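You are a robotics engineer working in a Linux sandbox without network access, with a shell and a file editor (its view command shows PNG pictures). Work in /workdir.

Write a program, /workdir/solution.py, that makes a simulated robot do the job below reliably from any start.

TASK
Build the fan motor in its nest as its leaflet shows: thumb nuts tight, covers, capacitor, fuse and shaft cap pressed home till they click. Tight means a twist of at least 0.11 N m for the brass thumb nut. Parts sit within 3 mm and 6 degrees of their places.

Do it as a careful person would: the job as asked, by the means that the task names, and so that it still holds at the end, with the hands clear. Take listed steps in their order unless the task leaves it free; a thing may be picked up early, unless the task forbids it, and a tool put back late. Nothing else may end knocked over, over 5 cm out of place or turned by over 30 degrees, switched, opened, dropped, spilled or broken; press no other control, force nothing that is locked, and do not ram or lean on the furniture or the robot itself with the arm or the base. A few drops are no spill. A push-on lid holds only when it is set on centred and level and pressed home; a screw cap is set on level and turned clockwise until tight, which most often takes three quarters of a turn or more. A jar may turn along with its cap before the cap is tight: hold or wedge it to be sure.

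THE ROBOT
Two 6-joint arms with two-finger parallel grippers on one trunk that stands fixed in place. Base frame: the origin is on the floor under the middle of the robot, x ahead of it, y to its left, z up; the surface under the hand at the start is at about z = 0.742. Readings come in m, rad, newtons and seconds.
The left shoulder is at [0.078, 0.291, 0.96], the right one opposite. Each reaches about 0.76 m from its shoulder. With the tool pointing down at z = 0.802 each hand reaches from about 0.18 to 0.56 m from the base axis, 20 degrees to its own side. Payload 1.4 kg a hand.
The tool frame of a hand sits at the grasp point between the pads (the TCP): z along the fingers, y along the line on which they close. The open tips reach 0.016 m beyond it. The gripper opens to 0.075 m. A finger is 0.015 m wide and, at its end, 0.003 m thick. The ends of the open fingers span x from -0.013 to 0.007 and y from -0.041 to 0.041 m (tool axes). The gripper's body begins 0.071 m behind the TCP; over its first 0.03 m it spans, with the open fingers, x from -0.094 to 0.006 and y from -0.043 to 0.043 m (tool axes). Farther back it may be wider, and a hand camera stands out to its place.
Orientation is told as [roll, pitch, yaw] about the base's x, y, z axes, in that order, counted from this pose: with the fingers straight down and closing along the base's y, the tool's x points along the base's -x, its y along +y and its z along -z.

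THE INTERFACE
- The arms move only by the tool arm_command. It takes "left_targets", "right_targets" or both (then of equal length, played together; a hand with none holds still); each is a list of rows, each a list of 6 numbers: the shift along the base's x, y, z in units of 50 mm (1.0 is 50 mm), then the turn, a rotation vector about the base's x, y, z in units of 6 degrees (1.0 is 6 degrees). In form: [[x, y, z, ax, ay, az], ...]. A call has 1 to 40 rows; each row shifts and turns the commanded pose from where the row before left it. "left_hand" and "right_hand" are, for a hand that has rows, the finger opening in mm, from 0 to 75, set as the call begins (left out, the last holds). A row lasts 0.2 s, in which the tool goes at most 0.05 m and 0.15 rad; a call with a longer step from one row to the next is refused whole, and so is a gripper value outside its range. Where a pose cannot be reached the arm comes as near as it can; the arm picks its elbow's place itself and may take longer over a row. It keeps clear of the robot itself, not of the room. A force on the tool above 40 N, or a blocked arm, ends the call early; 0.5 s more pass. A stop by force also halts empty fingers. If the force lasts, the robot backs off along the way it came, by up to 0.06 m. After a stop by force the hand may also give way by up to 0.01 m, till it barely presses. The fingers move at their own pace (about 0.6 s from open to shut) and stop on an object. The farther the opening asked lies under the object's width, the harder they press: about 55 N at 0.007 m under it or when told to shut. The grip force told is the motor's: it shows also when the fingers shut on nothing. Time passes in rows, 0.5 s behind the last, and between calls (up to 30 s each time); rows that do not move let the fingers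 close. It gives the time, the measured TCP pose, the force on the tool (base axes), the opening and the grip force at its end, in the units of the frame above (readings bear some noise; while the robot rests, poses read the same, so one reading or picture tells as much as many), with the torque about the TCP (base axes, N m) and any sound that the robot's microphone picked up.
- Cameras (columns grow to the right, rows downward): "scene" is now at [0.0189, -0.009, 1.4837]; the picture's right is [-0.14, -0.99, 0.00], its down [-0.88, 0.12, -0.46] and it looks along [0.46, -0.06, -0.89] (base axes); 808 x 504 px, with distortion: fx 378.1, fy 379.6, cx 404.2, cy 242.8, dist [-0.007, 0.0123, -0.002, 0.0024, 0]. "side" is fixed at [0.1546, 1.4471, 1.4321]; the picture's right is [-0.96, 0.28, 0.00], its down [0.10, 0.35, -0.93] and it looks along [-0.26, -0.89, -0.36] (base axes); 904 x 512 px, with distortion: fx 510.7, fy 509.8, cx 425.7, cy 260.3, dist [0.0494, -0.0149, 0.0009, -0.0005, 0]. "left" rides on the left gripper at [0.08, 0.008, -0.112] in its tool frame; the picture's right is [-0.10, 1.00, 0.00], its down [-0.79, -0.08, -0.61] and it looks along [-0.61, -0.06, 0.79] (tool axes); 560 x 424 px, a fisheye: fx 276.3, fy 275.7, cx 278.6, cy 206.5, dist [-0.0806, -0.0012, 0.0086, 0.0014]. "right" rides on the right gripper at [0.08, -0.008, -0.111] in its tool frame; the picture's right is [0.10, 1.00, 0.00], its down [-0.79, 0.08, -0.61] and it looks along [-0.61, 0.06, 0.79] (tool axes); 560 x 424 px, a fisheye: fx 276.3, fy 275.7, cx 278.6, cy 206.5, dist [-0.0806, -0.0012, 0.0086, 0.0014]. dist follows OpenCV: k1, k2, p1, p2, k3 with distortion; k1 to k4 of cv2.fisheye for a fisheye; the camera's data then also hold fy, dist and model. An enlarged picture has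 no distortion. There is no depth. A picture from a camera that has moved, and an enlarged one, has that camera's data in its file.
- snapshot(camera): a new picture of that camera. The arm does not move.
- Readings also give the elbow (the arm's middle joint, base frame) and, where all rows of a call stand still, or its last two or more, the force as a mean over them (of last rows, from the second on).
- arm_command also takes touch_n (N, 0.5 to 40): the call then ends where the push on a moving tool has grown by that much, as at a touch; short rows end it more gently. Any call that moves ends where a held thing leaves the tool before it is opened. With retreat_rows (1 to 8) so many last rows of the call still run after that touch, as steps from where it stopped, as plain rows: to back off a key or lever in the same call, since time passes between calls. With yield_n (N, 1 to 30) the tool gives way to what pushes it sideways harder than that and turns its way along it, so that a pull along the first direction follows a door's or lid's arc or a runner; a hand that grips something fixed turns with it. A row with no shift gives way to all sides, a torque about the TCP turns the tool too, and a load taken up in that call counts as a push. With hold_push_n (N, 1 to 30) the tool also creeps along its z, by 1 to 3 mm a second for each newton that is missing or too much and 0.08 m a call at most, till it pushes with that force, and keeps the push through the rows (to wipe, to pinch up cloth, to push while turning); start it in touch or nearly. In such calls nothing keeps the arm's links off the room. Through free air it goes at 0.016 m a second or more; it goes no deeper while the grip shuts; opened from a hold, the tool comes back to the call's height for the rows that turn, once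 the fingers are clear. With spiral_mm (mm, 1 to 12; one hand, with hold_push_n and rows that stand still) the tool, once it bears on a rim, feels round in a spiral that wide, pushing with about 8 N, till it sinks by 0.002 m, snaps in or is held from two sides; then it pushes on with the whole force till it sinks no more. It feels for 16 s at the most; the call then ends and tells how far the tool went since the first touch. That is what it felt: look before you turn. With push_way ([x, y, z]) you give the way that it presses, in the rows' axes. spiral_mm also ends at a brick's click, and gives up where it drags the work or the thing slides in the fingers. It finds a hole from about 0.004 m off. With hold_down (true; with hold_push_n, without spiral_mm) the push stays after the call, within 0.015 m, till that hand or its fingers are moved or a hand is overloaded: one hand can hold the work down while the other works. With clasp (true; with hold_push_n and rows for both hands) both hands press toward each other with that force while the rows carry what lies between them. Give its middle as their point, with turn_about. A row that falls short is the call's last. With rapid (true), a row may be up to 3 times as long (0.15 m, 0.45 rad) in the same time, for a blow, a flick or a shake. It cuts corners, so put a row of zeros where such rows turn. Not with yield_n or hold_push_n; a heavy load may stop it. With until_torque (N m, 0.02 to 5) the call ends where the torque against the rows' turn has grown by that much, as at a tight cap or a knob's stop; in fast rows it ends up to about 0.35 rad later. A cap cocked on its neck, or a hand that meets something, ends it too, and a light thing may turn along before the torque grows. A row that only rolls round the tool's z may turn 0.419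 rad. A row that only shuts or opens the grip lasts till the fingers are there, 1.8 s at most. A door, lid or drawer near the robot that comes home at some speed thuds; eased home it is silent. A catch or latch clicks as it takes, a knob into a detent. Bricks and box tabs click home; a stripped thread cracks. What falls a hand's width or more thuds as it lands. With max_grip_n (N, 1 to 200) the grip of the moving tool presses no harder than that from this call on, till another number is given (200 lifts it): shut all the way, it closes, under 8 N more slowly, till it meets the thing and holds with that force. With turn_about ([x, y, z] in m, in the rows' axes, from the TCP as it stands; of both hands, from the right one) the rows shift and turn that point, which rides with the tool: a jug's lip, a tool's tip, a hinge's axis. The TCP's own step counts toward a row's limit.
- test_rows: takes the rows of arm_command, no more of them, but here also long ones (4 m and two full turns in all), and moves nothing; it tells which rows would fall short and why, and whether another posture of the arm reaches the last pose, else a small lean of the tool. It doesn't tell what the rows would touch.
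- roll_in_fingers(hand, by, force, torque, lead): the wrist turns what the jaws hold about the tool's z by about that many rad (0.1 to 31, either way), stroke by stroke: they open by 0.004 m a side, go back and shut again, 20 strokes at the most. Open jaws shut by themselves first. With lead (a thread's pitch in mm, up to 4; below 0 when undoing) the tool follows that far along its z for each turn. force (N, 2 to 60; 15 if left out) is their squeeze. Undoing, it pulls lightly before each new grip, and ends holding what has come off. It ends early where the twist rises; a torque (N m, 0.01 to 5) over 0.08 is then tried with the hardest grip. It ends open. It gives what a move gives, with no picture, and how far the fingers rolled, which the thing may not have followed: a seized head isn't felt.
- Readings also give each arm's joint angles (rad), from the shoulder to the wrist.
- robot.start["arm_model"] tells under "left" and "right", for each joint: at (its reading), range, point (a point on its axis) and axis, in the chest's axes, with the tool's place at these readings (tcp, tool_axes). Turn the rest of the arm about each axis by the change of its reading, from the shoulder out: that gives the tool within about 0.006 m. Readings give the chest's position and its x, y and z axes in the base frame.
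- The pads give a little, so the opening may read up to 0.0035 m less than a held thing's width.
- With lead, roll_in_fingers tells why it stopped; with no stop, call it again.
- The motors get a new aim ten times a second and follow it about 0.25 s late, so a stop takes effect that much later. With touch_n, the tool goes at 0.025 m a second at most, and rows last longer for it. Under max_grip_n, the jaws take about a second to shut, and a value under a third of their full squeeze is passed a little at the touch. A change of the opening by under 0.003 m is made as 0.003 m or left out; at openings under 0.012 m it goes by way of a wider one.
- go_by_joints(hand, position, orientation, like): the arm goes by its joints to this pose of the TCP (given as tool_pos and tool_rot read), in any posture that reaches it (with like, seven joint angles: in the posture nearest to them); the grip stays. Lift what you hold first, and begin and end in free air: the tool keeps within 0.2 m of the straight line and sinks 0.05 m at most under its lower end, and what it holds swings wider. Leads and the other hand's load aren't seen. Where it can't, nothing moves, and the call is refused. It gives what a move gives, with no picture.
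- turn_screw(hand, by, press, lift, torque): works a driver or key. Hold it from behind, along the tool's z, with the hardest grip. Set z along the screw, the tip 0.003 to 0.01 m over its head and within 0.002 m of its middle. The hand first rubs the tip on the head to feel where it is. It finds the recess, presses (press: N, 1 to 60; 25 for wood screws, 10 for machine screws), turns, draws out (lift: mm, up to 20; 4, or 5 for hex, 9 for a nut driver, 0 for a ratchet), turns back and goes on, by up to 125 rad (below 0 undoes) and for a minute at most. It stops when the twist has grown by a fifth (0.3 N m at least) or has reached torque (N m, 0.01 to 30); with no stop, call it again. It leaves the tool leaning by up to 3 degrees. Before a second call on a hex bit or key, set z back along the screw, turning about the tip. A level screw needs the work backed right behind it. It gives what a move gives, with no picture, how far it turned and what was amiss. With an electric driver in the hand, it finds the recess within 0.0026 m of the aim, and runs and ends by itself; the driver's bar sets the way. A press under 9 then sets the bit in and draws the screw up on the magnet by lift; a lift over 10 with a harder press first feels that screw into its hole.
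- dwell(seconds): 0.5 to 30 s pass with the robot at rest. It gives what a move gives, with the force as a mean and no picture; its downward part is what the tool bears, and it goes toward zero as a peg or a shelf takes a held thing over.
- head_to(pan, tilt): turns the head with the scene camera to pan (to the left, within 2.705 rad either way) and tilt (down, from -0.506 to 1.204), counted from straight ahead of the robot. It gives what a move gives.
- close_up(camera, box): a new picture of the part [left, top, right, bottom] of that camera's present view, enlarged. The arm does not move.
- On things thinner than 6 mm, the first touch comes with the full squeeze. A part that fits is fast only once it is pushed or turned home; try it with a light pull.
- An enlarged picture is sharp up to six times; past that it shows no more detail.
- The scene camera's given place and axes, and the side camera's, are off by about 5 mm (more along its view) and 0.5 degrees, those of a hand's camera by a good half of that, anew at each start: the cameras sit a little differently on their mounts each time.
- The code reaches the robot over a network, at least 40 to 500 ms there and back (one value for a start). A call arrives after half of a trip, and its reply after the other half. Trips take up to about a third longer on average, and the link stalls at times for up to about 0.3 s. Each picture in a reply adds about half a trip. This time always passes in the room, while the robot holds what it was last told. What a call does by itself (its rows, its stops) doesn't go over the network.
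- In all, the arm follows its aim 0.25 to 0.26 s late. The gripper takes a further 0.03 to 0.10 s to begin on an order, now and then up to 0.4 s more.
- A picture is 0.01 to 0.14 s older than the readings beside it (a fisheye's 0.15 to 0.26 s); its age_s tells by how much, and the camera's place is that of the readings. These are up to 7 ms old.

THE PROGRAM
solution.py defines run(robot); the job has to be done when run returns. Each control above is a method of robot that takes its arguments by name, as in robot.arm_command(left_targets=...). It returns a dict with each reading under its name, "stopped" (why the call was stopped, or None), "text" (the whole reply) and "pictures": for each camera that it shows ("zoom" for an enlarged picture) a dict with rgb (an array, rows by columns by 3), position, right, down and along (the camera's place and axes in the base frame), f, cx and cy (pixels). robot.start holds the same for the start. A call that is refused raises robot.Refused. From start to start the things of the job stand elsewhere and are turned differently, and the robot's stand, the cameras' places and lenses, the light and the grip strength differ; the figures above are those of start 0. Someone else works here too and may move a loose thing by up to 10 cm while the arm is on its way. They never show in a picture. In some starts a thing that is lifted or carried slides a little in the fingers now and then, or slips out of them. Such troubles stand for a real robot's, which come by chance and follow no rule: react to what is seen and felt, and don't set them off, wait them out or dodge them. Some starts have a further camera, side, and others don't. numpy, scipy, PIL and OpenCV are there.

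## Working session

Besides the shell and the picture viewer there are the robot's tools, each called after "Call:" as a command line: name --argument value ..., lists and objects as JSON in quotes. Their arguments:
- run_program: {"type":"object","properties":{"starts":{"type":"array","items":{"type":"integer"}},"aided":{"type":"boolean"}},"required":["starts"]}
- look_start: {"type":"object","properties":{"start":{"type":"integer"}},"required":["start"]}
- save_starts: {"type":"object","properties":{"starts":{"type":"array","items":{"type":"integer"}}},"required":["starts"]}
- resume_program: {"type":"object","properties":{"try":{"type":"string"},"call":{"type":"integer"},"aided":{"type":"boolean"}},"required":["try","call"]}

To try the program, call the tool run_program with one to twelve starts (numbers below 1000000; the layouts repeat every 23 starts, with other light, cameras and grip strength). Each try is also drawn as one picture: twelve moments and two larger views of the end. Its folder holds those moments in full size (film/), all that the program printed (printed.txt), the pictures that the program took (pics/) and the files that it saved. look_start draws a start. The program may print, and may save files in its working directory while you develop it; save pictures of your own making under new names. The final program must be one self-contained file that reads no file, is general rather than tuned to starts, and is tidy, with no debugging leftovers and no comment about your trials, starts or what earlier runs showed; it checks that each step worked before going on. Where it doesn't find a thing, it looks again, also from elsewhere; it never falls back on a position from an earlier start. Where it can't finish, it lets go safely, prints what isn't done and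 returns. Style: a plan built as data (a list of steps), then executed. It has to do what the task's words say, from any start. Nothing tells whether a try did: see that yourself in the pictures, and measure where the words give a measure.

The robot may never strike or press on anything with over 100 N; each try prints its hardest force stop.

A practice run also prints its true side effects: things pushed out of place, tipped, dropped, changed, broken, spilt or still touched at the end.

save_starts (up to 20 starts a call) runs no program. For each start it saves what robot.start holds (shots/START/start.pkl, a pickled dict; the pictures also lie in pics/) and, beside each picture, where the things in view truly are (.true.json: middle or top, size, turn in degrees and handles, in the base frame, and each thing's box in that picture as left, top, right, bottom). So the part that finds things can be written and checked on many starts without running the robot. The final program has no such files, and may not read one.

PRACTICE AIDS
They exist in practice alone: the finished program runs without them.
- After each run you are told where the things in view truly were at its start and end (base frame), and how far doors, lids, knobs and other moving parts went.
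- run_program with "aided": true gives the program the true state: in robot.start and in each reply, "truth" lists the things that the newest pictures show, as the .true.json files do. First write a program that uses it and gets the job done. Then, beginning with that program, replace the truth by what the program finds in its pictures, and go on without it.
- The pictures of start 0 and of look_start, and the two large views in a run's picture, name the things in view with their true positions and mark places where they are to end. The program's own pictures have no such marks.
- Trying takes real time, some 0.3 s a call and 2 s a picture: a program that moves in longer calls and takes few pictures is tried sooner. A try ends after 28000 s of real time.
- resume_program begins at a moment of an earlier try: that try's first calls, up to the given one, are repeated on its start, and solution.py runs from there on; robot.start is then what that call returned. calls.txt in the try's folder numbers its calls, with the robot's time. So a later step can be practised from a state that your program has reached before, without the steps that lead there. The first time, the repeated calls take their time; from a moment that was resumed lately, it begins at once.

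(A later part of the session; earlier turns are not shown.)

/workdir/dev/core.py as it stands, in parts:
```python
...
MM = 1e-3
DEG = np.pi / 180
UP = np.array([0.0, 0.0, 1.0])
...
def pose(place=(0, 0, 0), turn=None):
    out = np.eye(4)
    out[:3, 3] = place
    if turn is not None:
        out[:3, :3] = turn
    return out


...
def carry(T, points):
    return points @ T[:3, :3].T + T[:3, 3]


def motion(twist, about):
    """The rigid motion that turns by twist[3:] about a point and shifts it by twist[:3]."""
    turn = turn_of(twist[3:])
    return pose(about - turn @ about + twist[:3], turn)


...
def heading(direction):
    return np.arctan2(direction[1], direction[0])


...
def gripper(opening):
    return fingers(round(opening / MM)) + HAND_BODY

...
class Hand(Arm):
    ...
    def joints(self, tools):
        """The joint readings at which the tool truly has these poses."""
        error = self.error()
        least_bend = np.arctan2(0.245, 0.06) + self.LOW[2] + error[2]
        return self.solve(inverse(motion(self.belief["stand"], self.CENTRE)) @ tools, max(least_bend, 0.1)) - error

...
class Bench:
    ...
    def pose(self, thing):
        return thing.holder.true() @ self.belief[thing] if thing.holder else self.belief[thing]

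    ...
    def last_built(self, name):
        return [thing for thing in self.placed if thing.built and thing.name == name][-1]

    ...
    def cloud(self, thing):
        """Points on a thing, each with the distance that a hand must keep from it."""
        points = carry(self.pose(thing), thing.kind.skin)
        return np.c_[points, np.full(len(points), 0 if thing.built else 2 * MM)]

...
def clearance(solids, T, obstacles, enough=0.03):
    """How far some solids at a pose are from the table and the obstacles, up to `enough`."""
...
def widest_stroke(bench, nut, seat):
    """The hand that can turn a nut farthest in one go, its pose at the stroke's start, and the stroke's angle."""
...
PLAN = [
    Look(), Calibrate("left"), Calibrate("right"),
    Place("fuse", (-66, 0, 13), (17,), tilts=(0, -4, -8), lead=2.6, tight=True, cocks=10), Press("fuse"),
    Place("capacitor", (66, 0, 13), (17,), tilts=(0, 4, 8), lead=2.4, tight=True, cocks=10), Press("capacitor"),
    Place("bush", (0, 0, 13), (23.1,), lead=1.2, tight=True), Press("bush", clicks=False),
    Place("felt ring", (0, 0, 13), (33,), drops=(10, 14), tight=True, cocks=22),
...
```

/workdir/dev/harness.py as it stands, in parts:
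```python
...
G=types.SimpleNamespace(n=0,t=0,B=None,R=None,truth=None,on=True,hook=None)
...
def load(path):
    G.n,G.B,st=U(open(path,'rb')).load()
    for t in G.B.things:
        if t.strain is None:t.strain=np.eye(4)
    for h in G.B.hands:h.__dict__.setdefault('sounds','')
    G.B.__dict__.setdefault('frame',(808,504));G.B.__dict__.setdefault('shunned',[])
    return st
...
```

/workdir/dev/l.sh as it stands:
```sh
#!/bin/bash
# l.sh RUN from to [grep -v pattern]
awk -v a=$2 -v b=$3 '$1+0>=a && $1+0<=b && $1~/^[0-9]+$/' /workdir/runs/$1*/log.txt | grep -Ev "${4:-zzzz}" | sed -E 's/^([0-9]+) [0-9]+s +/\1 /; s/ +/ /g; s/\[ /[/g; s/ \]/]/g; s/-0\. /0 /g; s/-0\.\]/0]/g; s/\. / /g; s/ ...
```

```bash
cd /workdir; bash dev/l.sh 038_start132 733 775 | cut -c1-125; echo; bash dev/l.sh 038_start123 1061 1096 | cut -c1-125
```

```text
733 see nut ok sup 0.83 n180 d [0.9 0.5 -1.2] [0.4 0.4 0] at [-31.1 31.9 91.6] tilt [0.6 0] yaw 60.0
733 ==== STEP 22 screw the thumb nut tight
734 r travel.park 29 tcp [97.7 -512.4 1004.5] F [1.1 -1.7 0.2] w23.8 g0 
736 l travel.settle 42 tcp [492.1 16.5 870.6] F [0.3 0 -0.1] w26.4 g0 
737 see nest ok sup 0.76 n490 d [1 1.3 0.1] [-0.3 -0.1 0.1] 
738 see nut ok sup 0.72 n200 d [0.4 0.6 -0.3] [-0.4 -0.2 0] at [-31.2 32.3 92.1] tilt [0.2 0.1] yaw 60.0
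739 l screw_down.settle 19 tcp [493.9 15.6 849] F [0.3 -1.3 0.3] w26.4 g0 
740 l turn_nut.stroke 17 tcp [500.2 31.3 850.8] F [-5 1.5 -0.8] w16.8 g53 Tz0.02
741 l stroke.settle 27 tcp [476.3 31.3 842] F [-6.9 3.5 1.9] w25.4 g0 Tz-0.02
742 l stroke.settle 16 tcp [476.8 30.2 841.6] F [-10 4.2 3.9] w25.1 g0 Tz-0.06
743 l stroke.settle 16 tcp [477.4 29.6 841.3] F [-14 6.7 6.3] w24.8 g0 Tz-0.04
744 l stroke.settle 16 tcp [477.9 29 841] F [-18 6.4 7.2] w24.8 g0 Tz-0.04
745 l turn_nut.stroke 17 tcp [563.3 18.5 868.4] F [-4.4 0.2 -0.8] w0.0 g41 Tz0.04
746 l stroke.settle 27 tcp [543.1 -18.5 880.8] F [-0.1 0.2 0] w26.1 g0 Tz0.01
747 l stroke.settle 16 tcp [516.2 -5.5 863.8] F [3.6 -2.8 -0.7] w26.4 g2 Tz0.10
748 l stroke.settle 16 tcp [508.5 0.9 866.7] F [6.7 -3.9 1] w26.7 g3 Tz0.18
749 l stroke.settle 16 tcp [505.3 2.8 865.1] F [6.4 -5.5 1.1] w26.7 g4 Tz0.19
750 l measure.stroke 1 tcp [505 3.6 865.2] F [9.3 -7.8 3] w27.1 g4 Tz0.23
751 l measure.stroke 1 tcp [499.3 -2.6 858.9] F [8.3 -9.6 2.6] w27.1 g5 Tz0.16
752 l measure.stroke 1 tcp [494.8 -3.9 856.3] F [8.1 -10 1.1] w27.1 g5 Tz0.12
753 l measure.stroke 1 tcp [485.4 -4 851.2] F [4.1 -9.1 2.4] w26.7 g3 Tz0.02
754 l measure.stroke 1 tcp [475 9.9 842.8] F [-2.2 -3.3 6.6] w25.7 g0 Tz0.00
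755 l stroke.settle 17 tcp [470.9 15 841.3] F [-0.2 -5.2 5.1] w26.4 g2 Tz-0.11
756 l stroke.settle 16 tcp [471.9 14.6 841] F [-7.6 -4.5 6.9] w26.1 g1 Tz-0.11
757 l stroke.settle 16 tcp [478.1 19.4 843.6] F [-9.4 -5 9.4] w26.1 g0 Tz-0.16
758 l stroke.settle 16 tcp [482 22.1 845.9] F [-12.2 -3 9.9] w25.7 g0 Tz-0.46
759 l measure.stroke 1 tcp [513.5 34.2 848.3] F [-5 -0.1 4.8] w0.0 g41 Tz0.02
760 l stroke.settle 13 tcp [521.9 43.3 844.1] F [-2.3 -1.4 3.9] w26.4 g1 Tz0.13
760 TWIST 0.000 sweep 124 lean 56 asked 8.6 turns
761 l screw_down.settle 24 tcp [494.8 24.1 851.6] F [1.3 -1.4 -0.7] w26.1 g1 
762 see nest ok sup 0.74 n517 d [1.4 2.6 0.5] [0 -0.1 0.1] 
763 see nut ok sup 0.78 n210 d [0.6 0.4 -0.7] [-0.4 0.8 0] at [-31.3 32.4 91.5] tilt [0.5 0.7] yaw 60.0
764 l screw_down.settle 17 tcp [493.4 21.8 848.4] F [0.9 -1.8 0.3] w26.1 g1 
765 l stroke.settle 16 tcp [492.2 20.9 846.5] F [0.6 -0.5 -0.6] w26.1 g1 Tz-0.05
766 l stroke.settle 16 tcp [491.3 20.2 844.4] F [1.2 -1.4 -0.2] w26.1 g0 Tz-0.01
767 l stroke.settle 16 tcp [491.4 20.5 845.6] F [0.6 -0.2 0.1] w26.1 g1 Tz0.00
768 l turn_nut.stroke 17 tcp [499.1 30.9 847.7] F [-6.6 0.1 0.4] w16.8 g53 Tz0.00
769 l stroke.settle 27 tcp [476 31.2 841.7] F [-6 1.1 2.3] w25.4 g0 Tz-0.03
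770 l stroke.settle 16 tcp [476.6 30.4 841] F [-9.3 2.4 3.7] w25.1 g0 Tz-0.02
771 l stroke.settle 16 tcp [477.5 30 841] F [-13.9 4.9 5.6] w25.1 g0 Tz-0.05
772 l stroke.settle 16 tcp [478.6 29.8 841] F [-17 4.8 6.9] w24.8 g0 Tz-0.05
773 l turn_nut.stroke 17 tcp [503.2 41 848.8] F [-16.1 6.4 2.3] w0.0 g41 Tz-0.14
774 STOPPED stopped in row 14 (left hand): the force on the tool passed its limit at 46 N (the readings are from after the st
775 l stroke.settle 27 tcp [482.2 26.9 846.3] F [-1.1 0.6 0.2] w26.1 g0 Tz-0.02
775 PRINT Trouble: stopped in row 14 (left hand): the force on the tool passed its limit at 46 N (the readings are from after

1061 see nut ok sup 0.82 n174 d [0.7 0 -1.2] [0.4 0 0] at [-31.4 -31.3 91.6] tilt [0.4 0] yaw 90.0
1061 ==== STEP 24 screw the thumb nut tight
1062 r travel.settle 28 tcp [501.8 -39.3 880.8] F [-0.1 0.5 0] w26.4 g0 
1063 see nest ok sup 0.71 n451 d [-0.5 -0.1 -1.8] [0 0.2 0] 
1064 see nut ok sup 0.69 n186 d [0.1 0.8 -0.6] [-0.1 0 0] at [-31.4 -31.6 92.1] tilt [0.4 0] yaw 90.0
1065 r screw_down.settle 21 tcp [496.5 -44.4 846.2] F [-0.5 -0.7 0.4] w26.4 g0 
1066 r turn_nut.stroke 15 tcp [496.1 -31.8 846.4] F [-0.8 -2.9 0.5] w16.9 g56 Tz0.09
1067 r stroke.settle 25 tcp [497.9 -44.6 847.1] F [-1.3 0.3 -0.1] w26.0 g0 Tz0.00
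1068 r turn_nut.stroke 15 tcp [496.2 -30.7 848.3] F [-1.3 -3.3 0.2] w16.6 g56 Tz0.05
1069 r stroke.settle 25 tcp [479.5 -48.8 844.6] F [-4.8 -1.5 4.3] w26.4 g0 Tz-0.07
1070 r stroke.settle 16 tcp [479.7 -47.8 844.3] F [-9 -4.9 4.7] w26.2 g0 Tz-0.09
1071 r stroke.settle 16 tcp [480.6 -47.9 844.6] F [-10.2 -4.8 7.5] w26.1 g0 Tz-0.15
1072 r stroke.settle 16 tcp [481.2 -47.5 844.6] F [-13.5 -6.9 8.9] w26.0 g0 Tz-0.17
1073 r turn_nut.stroke 15 tcp [540.2 -2.5 849.4] F [-2.7 -3.2 -0.7] w0.0 g44 Tz0.04
1074 r stroke.settle 24 tcp [546.6 -26.2 868.1] F [-1.7 -0.3 0.3] w26.0 g0 Tz0.00
1075 r stroke.settle 16 tcp [524.9 -29.8 870.4] F [1.1 1.2 3.1] w26.0 g0 Tz0.05
1076 r stroke.settle 16 tcp [493 -44.6 844.5] F [0.2 -0.5 1.2] w26.0 g0 Tz0.02
1077 r stroke.settle 16 tcp [493.2 -45.1 844.4] F [-0.2 1.5 2] w26.0 g0 Tz-0.01
1078 r measure.stroke 1 tcp [493.1 -45 844.4] F [-1 -1 -0.3] w26.0 g0 Tz-0.01
1079 r measure.stroke 1 tcp [493.7 -42.4 844.2] F [-0.1 -0.3 4.1] w26.0 g0 Tz0.04
1080 r measure.stroke 1 tcp [494.9 -40.9 844.6] F [1.1 1.7 1.6] w26.0 g0 Tz0.04
1081 r measure.stroke 1 tcp [495 -40.3 844.5] F [0.7 1 0.9] w26.0 g0 Tz0.05
1082 r measure.stroke 1 tcp [495 -40.8 844.6] F [0.7 1 0.8] w26.0 g0 Tz0.08
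1083 r stroke.settle 17 tcp [492.6 -47 844.2] F [-0.1 0 1.9] w26.0 g0 Tz-0.03
1084 r stroke.settle 16 tcp [494.6 -44.5 844.5] F [-0.9 0 1.9] w26.0 g0 Tz0.01
1085 r stroke.settle 16 tcp [494.8 -44 844.5] F [-1.3 -0.7 -0.4] w26.0 g0 Tz0.02
1086 r stroke.settle 16 tcp [494.5 -44.3 844.6] F [0.4 -0.2 0.8] w26.0 g0 Tz0.01
1087 r measure.stroke 1 tcp [495 -44.2 844.8] F [1.3 -0.6 0.3] w16.9 g56 Tz0.01
1088 r measure.stroke 1 tcp [494.7 -43.7 844.8] F [-1 -1.1 2.9] w16.9 g56 Tz0.05
1089 r measure.stroke 1 tcp [494.3 -43.5 844.8] F [0 -0.4 2.3] w16.9 g56 Tz0.02
1090 r measure.stroke 1 tcp [493.5 -42.5 844.7] F [-2 -0.5 5.5] w16.9 g56 Tz0.04
1091 r measure.stroke 1 tcp [493.1 -42.1 845.1] F [0.4 -0.6 2.8] w16.9 g56 Tz0.01
1092 r measure.stroke 1 tcp [492.9 -41.6 844.9] F [0 -0.4 2.7] w16.9 g56 Tz0.06
1093 r measure.stroke 1 tcp [492.6 -41.1 844.9] F [-0.4 0.5 1.8] w16.9 g56 Tz0.02
1094 r measure.stroke 1 tcp [492.1 -40.2 844.7] F [-1.9 -0.7 -0.2] w16.9 g56 Tz0.09
1095 r measure.stroke 1 tcp [491.9 -39.9 845.1] F [2.8 1.6 0.8] w16.9 g56 Tz0.05
1096 r stroke.settle 17 tcp [495.5 -45.1 844.7] F [0.3 0 0.4] w26.0 g0 Tz0.00
1096 TWIST -0.007 sweep 101 lean 40 asked 8.7 turns
```

```bash
cd /workdir; bash dev/l.sh 038_start123 1097 1195 "measure|stroke.settle 1[67]" | cut -c1-125 | head -60; python dev/v2.py 330 038_start123:1063 038_start123:1064 038_start123:1131 038_start123:1160 038_start123:1183 2>&1 | tail -3; cat dev/v2.py | head -20
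```

```text
1097 r screw_down.settle 21 tcp [493.1 -43.1 865.8] F [-0.3 0.1 -0.9] w26.0 g0 
1098 see nest ok sup 0.68 n467 d [0 0.7 -1.4] [0.1 0.2 0] 
1099 see nut ok sup 0.73 n213 d [1 1.1 -1.1] [-0.3 0.2 -0.1] at [-31.5 -31.4 91.6] tilt [0.2 0.1] yaw 90.0
1100 r screw_down.settle 19 tcp [494.8 -43.2 847.8] F [0.4 1.4 0.6] w26.0 g0 
1101 r turn_nut.stroke 15 tcp [496.4 -30.6 848.2] F [-2.8 -3.7 0] w16.6 g56 Tz0.06
1102 r stroke.settle 25 tcp [478 -47.9 843.4] F [-6.2 -3.2 3.1] w26.6 g0 Tz-0.08
1106 r turn_nut.stroke 15 tcp [491.8 -40.6 845.1] F [-12.7 -8.9 5.6] w0.0 g42 Tz-0.01
1107 r stroke.settle 24 tcp [547 -25.9 869.2] F [1.6 0.4 -0.2] w26.0 g0 Tz0.00
1129 TWIST 0.014 sweep 101 lean 40 asked 8.0 turns
1130 r screw_down.settle 21 tcp [492.8 -43.4 869.4] F [0.2 0.2 0.5] w26.0 g0 
1131 see nest ok sup 0.68 n467 d [0.2 -0.5 -1.9] [0.1 0.2 -0.1] 
1132 see nut ok sup 0.75 n203 d [0.3 0.7 0] [-0.1 0 0] at [-31.6 -31.4 91.9] tilt [0.2 0] yaw 90.0
1133 r screw_down.settle 19 tcp [495 -43.5 847.4] F [-1 -0.5 -0.6] w26.0 g0 
1134 r turn_nut.stroke 15 tcp [494.9 -31.1 848] F [-1.2 -0.8 -2.5] w16.6 g56 Tz0.07
1135 r stroke.settle 25 tcp [497.3 -43.3 848.9] F [-1.2 -0.4 0.4] w26.6 g0 Tz0.02
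1136 r turn_nut.stroke 15 tcp [496.8 -31 850.3] F [-1.2 -2.5 -0.5] w16.6 g56 Tz0.05
1137 r stroke.settle 25 tcp [497.5 -43.6 848.2] F [1.2 0.3 0] w26.7 g0 Tz-0.04
1138 r turn_nut.stroke 15 tcp [496.2 -31.2 849.6] F [-1.2 -1.8 -0.4] w16.9 g56 Tz0.08
1139 r stroke.settle 25 tcp [479.3 -48.6 844.3] F [-3.1 -1.4 3.7] w25.6 g0 Tz-0.06
1143 r turn_nut.stroke 15 tcp [498.9 -49.3 845.6] F [-11.5 -9.6 3.5] w0.0 g40 Tz0.12
1144 r stroke.settle 24 tcp [545.9 -66.5 858.8] F [-2.8 -7 2.9] w26.1 g1 Tz-0.11
1158 r stroke.settle 13 tcp [497.3 -33.3 857.3] F [-7.9 6.7 2.7] w25.0 g0 Tz0.12
1158 TWIST 0.000 sweep 101 lean 40 asked 8.4 turns
1159 r screw_down.settle 19 tcp [535.4 -97.4 874.2] F [0.9 0.3 1.3] w26.0 g0 
1160 see nest ok sup 0.69 n680 d [0.5 -1.2 -1.5] [0.1 0.1 0] 
1161 see nut ok sup 0.73 n151 d [0 0.7 -0.5] [-0.2 0 0] at [-31.6 -31.5 91.7] tilt [0.1 0.1] yaw 90.0
1162 r screw_down.settle 27 tcp [517.3 -63.3 854.9] F [2 -1.1 0.6] w26.2 g1 
1166 r turn_nut.stroke 15 tcp [467.1 -42.5 859.7] F [-2.9 -10.2 7.1] w7.3 g56 Tz-0.02
1167 r stroke.settle 25 tcp [432.8 -3.2 831.4] F [-2.4 -0.1 -0.3] w26.2 g0 Tz-0.03
1181 r stroke.settle 13 tcp [499.1 -46.4 847.2] F [0.7 -1.2 0.6] w26.0 g0 Tz-0.02
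1181 TWIST 0.000 sweep 101 lean 40 asked 8.2 turns
1182 r screw_down.settle 21 tcp [499.1 -44.7 872] F [1 -0.1 1.1] w26.0 g0 
1183 see nest NO sup 0.19 n467 d [-4.4 -5.4 -13.4] [-0.8 1.1 -0.2] 
1184 see nest NO sup 0.20 n483 d [-7.7 -11 -4.6] [-1.3 0.9 -0.2] 
1184 PRINT Trouble: the hand's camera does not find the nest
1185 r clear_hands.park 27 tcp [100.3 -518.2 995.5] F [0.4 1.5 -0.7] w26.0 g0 
1189 SURVEY lost []
1191 r travel.settle 42 tcp [498.9 -43.6 874.1] F [0.7 0.5 -0.5] w26.0 g0 
1192 see nest NO sup 0.19 n466 d [-3.1 -4.4 -15.5] [-0.7 1.2 -0.3] 
1193 see nest NO sup 0.19 n464 d [-3.6 -5.9 -14] [-1 0.5 -0.2] 
1193 PRINT Trouble: the hand's camera does not find the nest
1194 r clear_hands.park 27 tcp [98.8 -517 995.4] F [-0.7 2.2 -1.5] w26.0 g0 
# contact sheet across runs: v2.py SIZE run:n run:rn ... (zoom factor with run:rn*2)
import sys,cv2,glob,numpy as np
S=int(sys.argv[1]);ims=[]
for a in sys.argv[2:]:
    run,n=a.split(':');z=1
    if '*' in n:n,z=n.split('*');z=float(z)
    d=sorted(glob.glob(f'/workdir/runs/*_start{run}' if '_' not in run else f'/workdir/runs/{run}'))[-1]
    if n[0]=='r':im=(255*(cv2.imread(f'{d}/raw_{n[1:]}.png')[::-1,::-1]/255.)**.75).astype(np.uint8)
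    else:im=cv2.imread(f'{d}/look_{n}.jpg')
    h,w=im.shape[:2];im=im[int(h/2-h/2/z):int(h/2+h/2/z),int(w/2-w/2/z):int(w/2+w/2/z)]
    im=cv2.resize(im,(S,S),interpolation=cv2.INTER_AREA);cv2.putText(im,a,(4,16),0,.55,(0,255,255),2);ims.append(im)
c=min(len(ims),1700//S)
while len(ims)%c:ims.append(ims[0]*0)
cv2.imwrite('/workdir/pics/a.png',np.vstack([np.hstack(ims[k:k+c]) for k in range(0,len(ims),c)]))
```

View /workdir/pics/a.png

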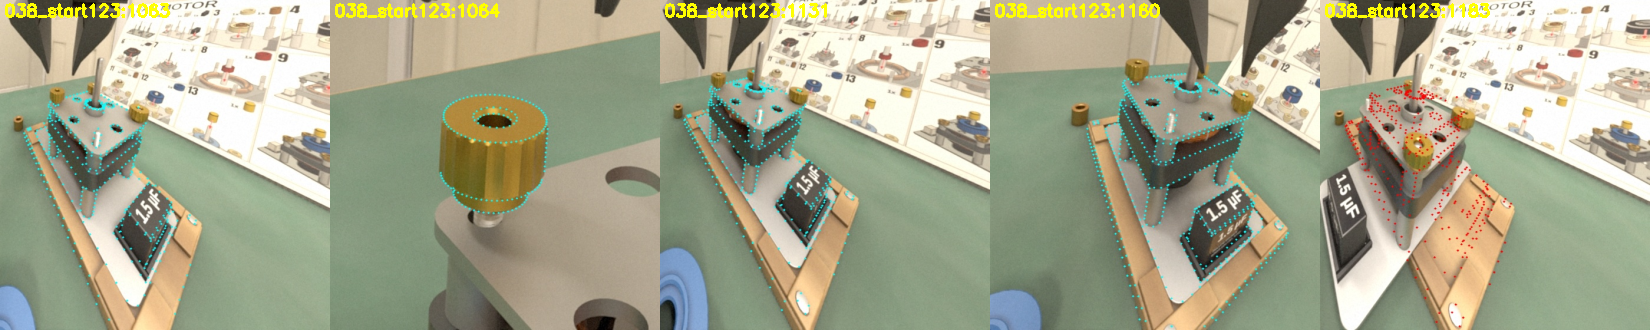

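```bash
cd /workdir/dev; cat > st1.py <<'E'
# geometry of the nut strokes at a state: python st1.py RUN STEP
import sys,glob,os,types
os.chdir('/tmp');sys.path.insert(0,'/workdir/dev')
from harness import *
import harness
G.R=None
def ld(run,k):
    f=sorted(glob.glob(f'/workdir/runs/{run}/state_s{k:02d}_*.pkl'))[-1];load(f);return G.B
if __name__=='__main__':
  for run,k in(('038_start123',24),('038_start132',22),('038_start127',22),('038_start127',20)):
    B=ld(run,k);nut=B.last_built('nut');N=B.pose(B.nest);seat=carry(N,np.array(PLAN[k].seat)*MM)
    h,start,sweep=widest_stroke(B,nut,seat)
    print(run,'nest',N[:3,3]*1e3,'yaw %.0f'%(heading(N[:3,0])/DEG),'seat',seat*1e3,h.side,'sweep %.0f'%(sweep/DEG),'start',start[:3,3]*1e3)
    ob={t.name+str(i):B.cloud(t) for i,t in enumerate(B.placed) if t is not nut}
    for a in np.linspace(0,sweep,6):
        T=motion(np.r_[0,0,0,-UP*a],seat)@start;out=[]
        for w in(.017,.026):
            g={n:clearance(gripper(w),T,c[(np.linalg.norm((c[:,:3]-seat)[:,:2],axis=1)>4*MM)],.02) for n,c in ob.items()};g=sorted(g.items(),key=lambda x:x[1])[:2];out.append(' '.join('%s %.1f'%(n,v*1e3) for n,v in g))
        print('  %3.0f'%(a/DEG),T[:3,3]*1e3,np.round(h.joints(T),2).tolist(),' | '.join(out))
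E
python st1.py
```

```text
038_start123 nest [533. -68. 742.] yaw -90 seat [501.5 -36.4 828.8] right sweep 101 start [496.7 -42.9 849.2]
    0 [496.7 -42.9 849.2] [0.43, 0.65, 0.03, 0.3, 0.31, -0.41] shield10 3.0 rotor8 8.5 | shield10 2.9 rotor8 4.3
   20 [494.8 -40.8 849.2] [0.49, 0.61, 0.1, 0.2, 0.05, -0.08] shield10 2.8 stator7 8.1 | shield10 2.8 rotor8 7.3
   40 [493.7 -38.2 849.2] [0.55, 0.62, 0.07, 0.24, -0.22, 0.25] shield10 3.1 stator7 8.5 | shield10 4.4 stator7 8.0
   61 [493.5 -35.4 849.2] [0.61, 0.69, -0.06, 0.42, -0.45, 0.6] shield10 3.4 stator7 11.4 | shield10 3.9 stator7 10.2
   81 [494.4 -32.7 849.2] [0.65, 0.83, -0.32, 0.76, -0.63, 1.01] shield10 3.4 stator7 14.5 | shield10 2.8 stator7 14.5
  101 [496.1 -30.5 849.2] [0.66, 1.08, -0.81, 1.27, -0.7, 1.46] shield10 2.9 stator7 15.9 | shield10 2.9 stator7 15.9
038_start132 nest [501.9 -24.5 742. ] yaw -45 seat [501.8  20.  828.8] left sweep 124 start [492.5  16.6 847.1]
    0 [492.5  16.6 847.1] [-0.76, 0.82, -0.16, 0.39, 0.84, -0.81] shield10 3.5 rotor8 8.3 | shield10 3.2 rotor8 4.1
   25 [492.   20.8 847.1] [-0.68, 0.66, 0.2, -0.11, 0.5, -0.33] shield10 3.0 stator7 9.8 | shield10 3.4 stator7 9.1
   49 [493.2  24.9 847.1] [-0.57, 0.61, 0.32, -0.27, 0.05, 0.01] shield10 3.7 stator7 8.6 | shield10 3.9 stator7 8.4
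   74 [496.   28.  847.1] [-0.45, 0.65, 0.24, -0.17, -0.4, 0.33] shield10 3.1 stator7 9.4 | shield10 2.9 stator7 9.4
   99 [499.9  29.7 847.1] [-0.36, 0.78, -0.06, 0.25, -0.77, 0.77] shield10 3.3 stator7 14.5 | shield10 3.2 stator7 14.5
  124 [504.1  29.6 847.1] [-0.33, 1.16, -0.85, 1.19, -0.96, 1.44] shield10 2.9 stator7 14.3 | shield10 3.2 stator7 14.3
038_start127 nest [542.8 -69.5 742. ] yaw -45 seat [542.7 -25.  828.8] left sweep 124 start [533.1 -28.9 845.7]
    0 [533.1 -28.9 845.7] [-0.84, 0.91, -0.27, 0.19, 1.01, -0.84] shield10 3.8 rotor8 8.6 | shield10 3.8 rotor8 4.4
   25 [532.4 -24.6 845.7] [-0.77, 0.71, 0.2, -0.46, 0.64, -0.33] shield10 3.2 stator7 9.0 | shield10 3.7 stator7 9.0
   49 [533.5 -20.3 845.7] [-0.65, 0.65, 0.36, -0.67, 0.15, -0.04] shield10 3.6 stator7 9.4 | shield10 3.4 stator7 9.4
   74 [536.3 -16.9 845.7] [-0.51, 0.67, 0.31, -0.61, -0.36, 0.21] shield10 2.9 stator7 8.7 | shield10 4.0 stator7 8.7
   99 [540.3 -15.  845.7] [-0.41, 0.78, 0.04, -0.24, -0.8, 0.57] shield10 3.6 stator7 11.6 | shield10 3.8 stator7 11.6
  124 [544.7 -14.9 845.7] [-0.36, 1.16, -0.81, 0.8, -1.08, 1.27] shield10 3.5 stator7 12.2 | shield10 4.2 stator7 12.2
038_start127 nest [542.8 -69.5 742. ] yaw -45 seat [587.4 -69.4 828.8] left sweep 19 start [583.7 -59.9 846.4]
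    0 [583.7 -59.9 846.4] [-0.48, 0.95, -0.34, -0.08, -0.6, 0.45] shield10 3.8 rotor8 9.0 | shield10 3.6 rotor8 4.8
    4 [584.3 -59.7 846.4] [-0.47, 0.98, -0.41, -0.01, -0.66, 0.51] shield10 3.4 stator7 9.7 | shield10 3.2 rotor8 6.6
    7 [585.  -59.5 846.4] [-0.46, 1.02, -0.49, 0.08, -0.72, 0.57] shield10 3.5 stator7 9.3 | shield10 3.5 rotor8 8.2
   11 [585.6 -59.4 846.4] [-0.45, 1.07, -0.59, 0.18, -0.77, 0.64] shield10 4.2 stator7 9.0 | shield10 4.2 stator7 8.7
   15 [586.3 -59.3 846.4] [-0.44, 1.13, -0.72, 0.31, -0.82, 0.72] shield10 4.2 stator7 8.8 | shield10 4.5 stator7 8.8
   19 [586.9 -59.3 846.4] [-0.43, 1.22, -0.91, 0.48, -0.87, 0.81] shield10 4.0 stator7 8.8 | shield10 4.0 stator7 8.7
```

```bash
cd /workdir; bash dev/l.sh 038_start127 1127 1270 | grep -E "see|TWIST|screw_down|1264|1265|1266|1267|1268|1269" | cut -c1-115 | head -36; python dev/v2.py 330 038_start127:1132 038_start127:1133 038_start127:1150 038_start127:1167 038_start127:1236; cd dev; cat > st2.py <<'E'
from st1 import *
A=[]
for f in glob.glob('/workdir/runs/038_start1[23][0-9]/state_s*.pkl'):
    k=int(f.split('state_s')[1][:2])
    if k<4 or any(s in f for s in('123','127','132')) and k>21:continue
    load(f);A+=[h.trim*1e3 for h in G.B.hands]
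A=np.array(A);print(len(A),'mean',A.mean(0),'sd',A.std(0),'max',np.abs(A).max(0),'99',np.percentile(np.abs(A),99,axis=0))
E
python st2.py; cat ../runs/038_start12[256]/log.txt ../runs/038_start13[03]/log.txt | grep -E "\.settle " | sed -E 's/.*F \[ *([-0-9.]+) +([-0-9.]+) +([-0-9.]+) *\].*/\1 \2 \3/' | python -c "
import sys,numpy as np
A=np.loadtxt(sys.stdin);print(len(A),np.percentile(np.hypot(A[:,0],A[:,1]),[50,90,99,99.8,100]),np.percentile(A[:,2],[0,1,10,50,90,99,99.8,100]))"
```

```text
1130 TWIST 0.187 sweep 19 lean 60 asked 8.8 turns
1131 l screw_down.settle 20 tcp [582.9 -59.7 868.6] F [-0.4 -0.1 -0.2] w26.5 g0 
1132 see nest ok sup 0.72 n478 d [-0.9 -0.3 0.3] [0.1 -0.3 0] 
1133 see nut ok sup 0.57 n196 d [0 -0.5 1.2] [1.4 1.5 0] at [32 30.9 93.5] tilt [1.7 -0.3] yaw 30.0
1134 l screw_down.settle 19 tcp [582.2 -60.2 848.7] F [-0.7 1.3 0.6] w26.5 g0 
1147 TWIST 0.302 sweep 19 lean 60 asked 10.4 turns
1148 l screw_down.settle 20 tcp [584.5 -59.6 873.6] F [0.7 -1.4 -0.1] w26.8 g0 
1149 see nest ok sup 0.73 n477 d [-0.2 -0.3 0.3] [0 -0.2 0.1] 
1150 see nut ok sup 0.59 n195 d [0.5 1.3 4.5] [0.4 0.5 0.1] at [32 31.3 97.9] tilt [2.2 -0.3] yaw 30.0
1151 l screw_down.settle 20 tcp [583.6 -60.1 849.2] F [-0.1 0.2 0.4] w26.8 g0 
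1164 TWIST 0.297 sweep 19 lean 60 asked 15.9 turns
1165 l screw_down.settle 21 tcp [584.1 -58 869.5] F [-1.3 0.1 -0.1] w26.8 g0 
1166 see nest ok sup 0.74 n487 d [-0.6 -0.3 0.5] [0 -0.2 -0.2] 
1167 see nut ok sup 0.55 n134 d [-0.5 0.5 -0.5] [-0.3 -1 -0.1] at [31.8 31.3 97.2] tilt [1.5 -0.6] yaw 30.0
1168 l screw_down.settle 19 tcp [583.1 -59.5 850.6] F [-0.7 -0.3 -0.1] w26.8 g0 
1182 TWIST 0.210 sweep 19 lean 60 asked 15.0 turns
1183 l screw_down.settle 21 tcp [583.4 -59.7 872.6] F [0.3 -0.1 0.1] w26.8 g0 
1184 see nest ok sup 0.73 n470 d [-0.2 0.4 0.1] [-0.1 -0.2 -0.2] 
1185 see nut ok sup 0.58 n204 d [0.4 -0.6 -0.8] [0.4 0.9 0.1] at [32 31.2 96.6] tilt [2.3 -0.4] yaw 30.0
1186 l screw_down.settle 20 tcp [584 -60.4 845.8] F [-0.4 -0.1 -0.3] w26.8 g0 
1199 TWIST 0.330 sweep 19 lean 60 asked 14.3 turns
1200 l screw_down.settle 21 tcp [584 -60.9 874.4] F [0.2 -0.2 -1] w26.8 g0 
1201 see nest ok sup 0.73 n475 d [0.2 0.2 0.5] [-0.1 -0.2 -0.1] 
1202 see nut ok sup 0.60 n202 d [0.2 0 1] [0.1 0.3 0] at [32 31.3 97.6] tilt [2.6 -0.3] yaw 30.0
1203 l screw_down.settle 20 tcp [583.2 -59.4 845.1] F [-0.3 0 -1.1] w26.8 g0 
1216 TWIST 0.215 sweep 19 lean 60 asked 15.5 turns
1217 l screw_down.settle 21 tcp [583.4 -59.8 872.3] F [-0.4 0 0.7] w26.5 g0 
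1218 see nest ok sup 0.73 n471 d [-0.1 -0.2 0.1] [0 -0.2 -0.3] 
1219 see nut ok sup 0.55 n217 d [0.3 0 -1.1] [0.1 0 0] at [32.1 31.3 96.5] tilt [2.6 -0.3] yaw 30.0
1220 l screw_down.settle 20 tcp [584.6 -60.7 847] F [0 0.7 -0.3] w26.5 g0 
1233 TWIST 0.292 sweep 19 lean 60 asked 14.1 turns
1234 l screw_down.settle 21 tcp [583.3 -60 871.2] F [-0.1 0.2 -0.3] w26.5 g0 
1235 see nest ok sup 0.72 n469 d [-0.2 -0.2 0.1] [-0.1 -0.2 -0.2] 
1236 see nut ok sup 0.76 n215 d [-0.3 -0.9 -9.4] [-1.6 -1.6 -0.2] at [32.2 31.2 87] tilt [0.7 -0.2] yaw 29.9
1239 see nut ok sup 0.85 n148 d [0.8 -1 -2] [0 0.2 -0.1] at [71.9 -97 0] tilt [0 -0.1] yaw 44.8
1241 see nut ok sup 0.85 n156 d [-0.1 0.4 -0.1] [0 0 0] at [71.8 -96.9 0] tilt [0 -0.1] yaw 44.8
584 mean [ 0.7 -1.1 -7.2  2.6  0.1  1.8] sd [ 3.5  8.6 17.1 11.4  4.   4.7] max [19.4 36.  88.  66.8 15.7 29.9] 99 [11.2 31.5 85.7 47.  13.6 17.7]
1536 [1.02956301 2.40624099 4.17396443 4.68034972 5.41202365] [-6.9 -3.6 -0.9 -0.2  0.6  1.2  1.5  1.8]
```

View /workdir/pics/a.png

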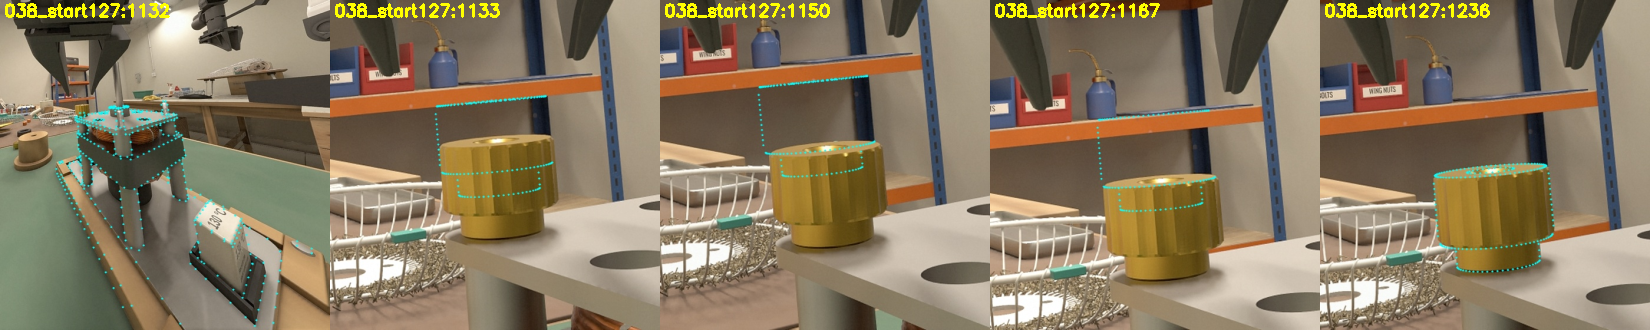

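```bash
cd /workdir; cd dev; cat > st2.py <<'E'
from st1 import *
for d in sorted(glob.glob('/workdir/runs/038_start*')):
    last=None
    for f in sorted(glob.glob(d+'/state_*.pkl'),key=lambda f:int(f.split('_')[-1][:-4])):
        load(f)
        for h in G.B.hands:
            if np.abs(h.trim).max()>.028 and (last is None or np.abs(last-h.trim).max()>.012):
                last=h.trim.copy();print(d[-3:],f.split('state_')[1][:-4],h.side[0],np.round(h.trim*1e3).astype(int),'q',np.round(h.q[1:4],2).tolist())
E
python st2.py | head -50
```

```text
122 s15_452 l [  2  11 -28  14  -3   6] q [0.73, 0.06, 0.25]
122 f17_551 l [  4  13 -46  30  -6   9] q [1.26, -0.81, 0.35]
123 s07_273 r [  5 -20  36 -39   2  23] q [1.06, -0.49, 0.98]
123 s21_861 r [ 19 -36  69 -67   1  30] q [1.14, -0.97, 1.25]
123 f21_876 r [ 32  12  -9 -10 -18  28] q [0.35, 0.68, 0.08]
123 s22_908 r [ 21  14 -28  10 -16  15] q [1.06, -0.95, 1.0]
123 f23_1042 r [ 31   1   1  -8 -13  29] q [0.37, 0.59, 0.37]
123 s24_1061 r [ 18  21 -53  26 -10  15] q [0.99, -0.8, 1.14]
123 f25_1229 r [ 16 -24  48 -34  -9  15] q [1.13, -0.76, 1.04]
123 f25_1257 r [ 13  22 -52  15  -9  13] q [1.11, -0.73, 1.0]
123 f25_1286 r [ 13  16 -40  11  -9  10] q [1.12, -0.74, 1.02]
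126 s27_765 r [  0  32 -86  50   6   2] q [1.06, -0.88, 1.31]
127 f16_348 r [  2  14 -43  10  -1  -1] q [1.23, -0.77, 0.06]
127 s20_612 l [ -1   4 -31  22  -4  -4] q [1.01, -0.72, 0.4]
127 s21_1236 l [-12  29 -62  21  -4 -10] q [0.91, -0.34, -0.03]
127 s23_1382 l [-12  30 -56   9   6   3] q [0.06, 0.1, 1.4]
130 f21_608 l [  4 -23  38 -24   0   5] q [1.14, -0.75, 0.78]
130 f27_878 r [ -3 -33  54 -29   5   4] q [1.19, -0.88, 0.94]
130 s29_899 r [ -6 -24  36 -18   6  -1] q [0.77, -0.4, 0.85]
131 f19_457 l [  2  13 -35  25  -3   7] q [1.16, -0.76, 0.89]
131 s20_470 l [  5  24 -65  40  -9   7] q [1.09, -0.93, 0.89]
131 s26_848 r [  4   3 -35  26   1  -3] q [0.94, -0.74, 1.11]
132 s07_171 r [ -1  16 -40  20  -1   0] q [1.25, -1.07, 1.11]
133 s07_204 l [ -1  33 -88  47   1  -3] q [1.24, -1.06, 1.17]
133 f16_386 l [ -3   7 -45  35   3  -2] q [0.94, -0.65, 0.71]
133 s20_508 l [ -3   3 -31  21   1  -1] q [0.77, -0.45, 0.71]
134 s06_169 r [ -1  17 -52  26   3  -1] q [1.29, -1.04, 0.49]
134 s08_219 l [ -2  16 -38  18   5   2] q [1.04, -0.62, 0.92]
134 s08_219 r [ -2  27 -55  27   2  -1] q [0.0, 0.16, 1.41]
134 s09_219 l [ -2  16 -38  18   5   2] q [1.04, -0.62, 0.92]
134 s09_219 r [ -2  27 -55  27   2  -1] q [0.0, 0.16, 1.41]
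134 f13_305 l [  1  11 -38  15  -2   3] q [1.27, -0.9, 0.58]
134 f13_305 r [ -2  27 -55  27   2  -1] q [0.0, 0.16, 1.41]
```

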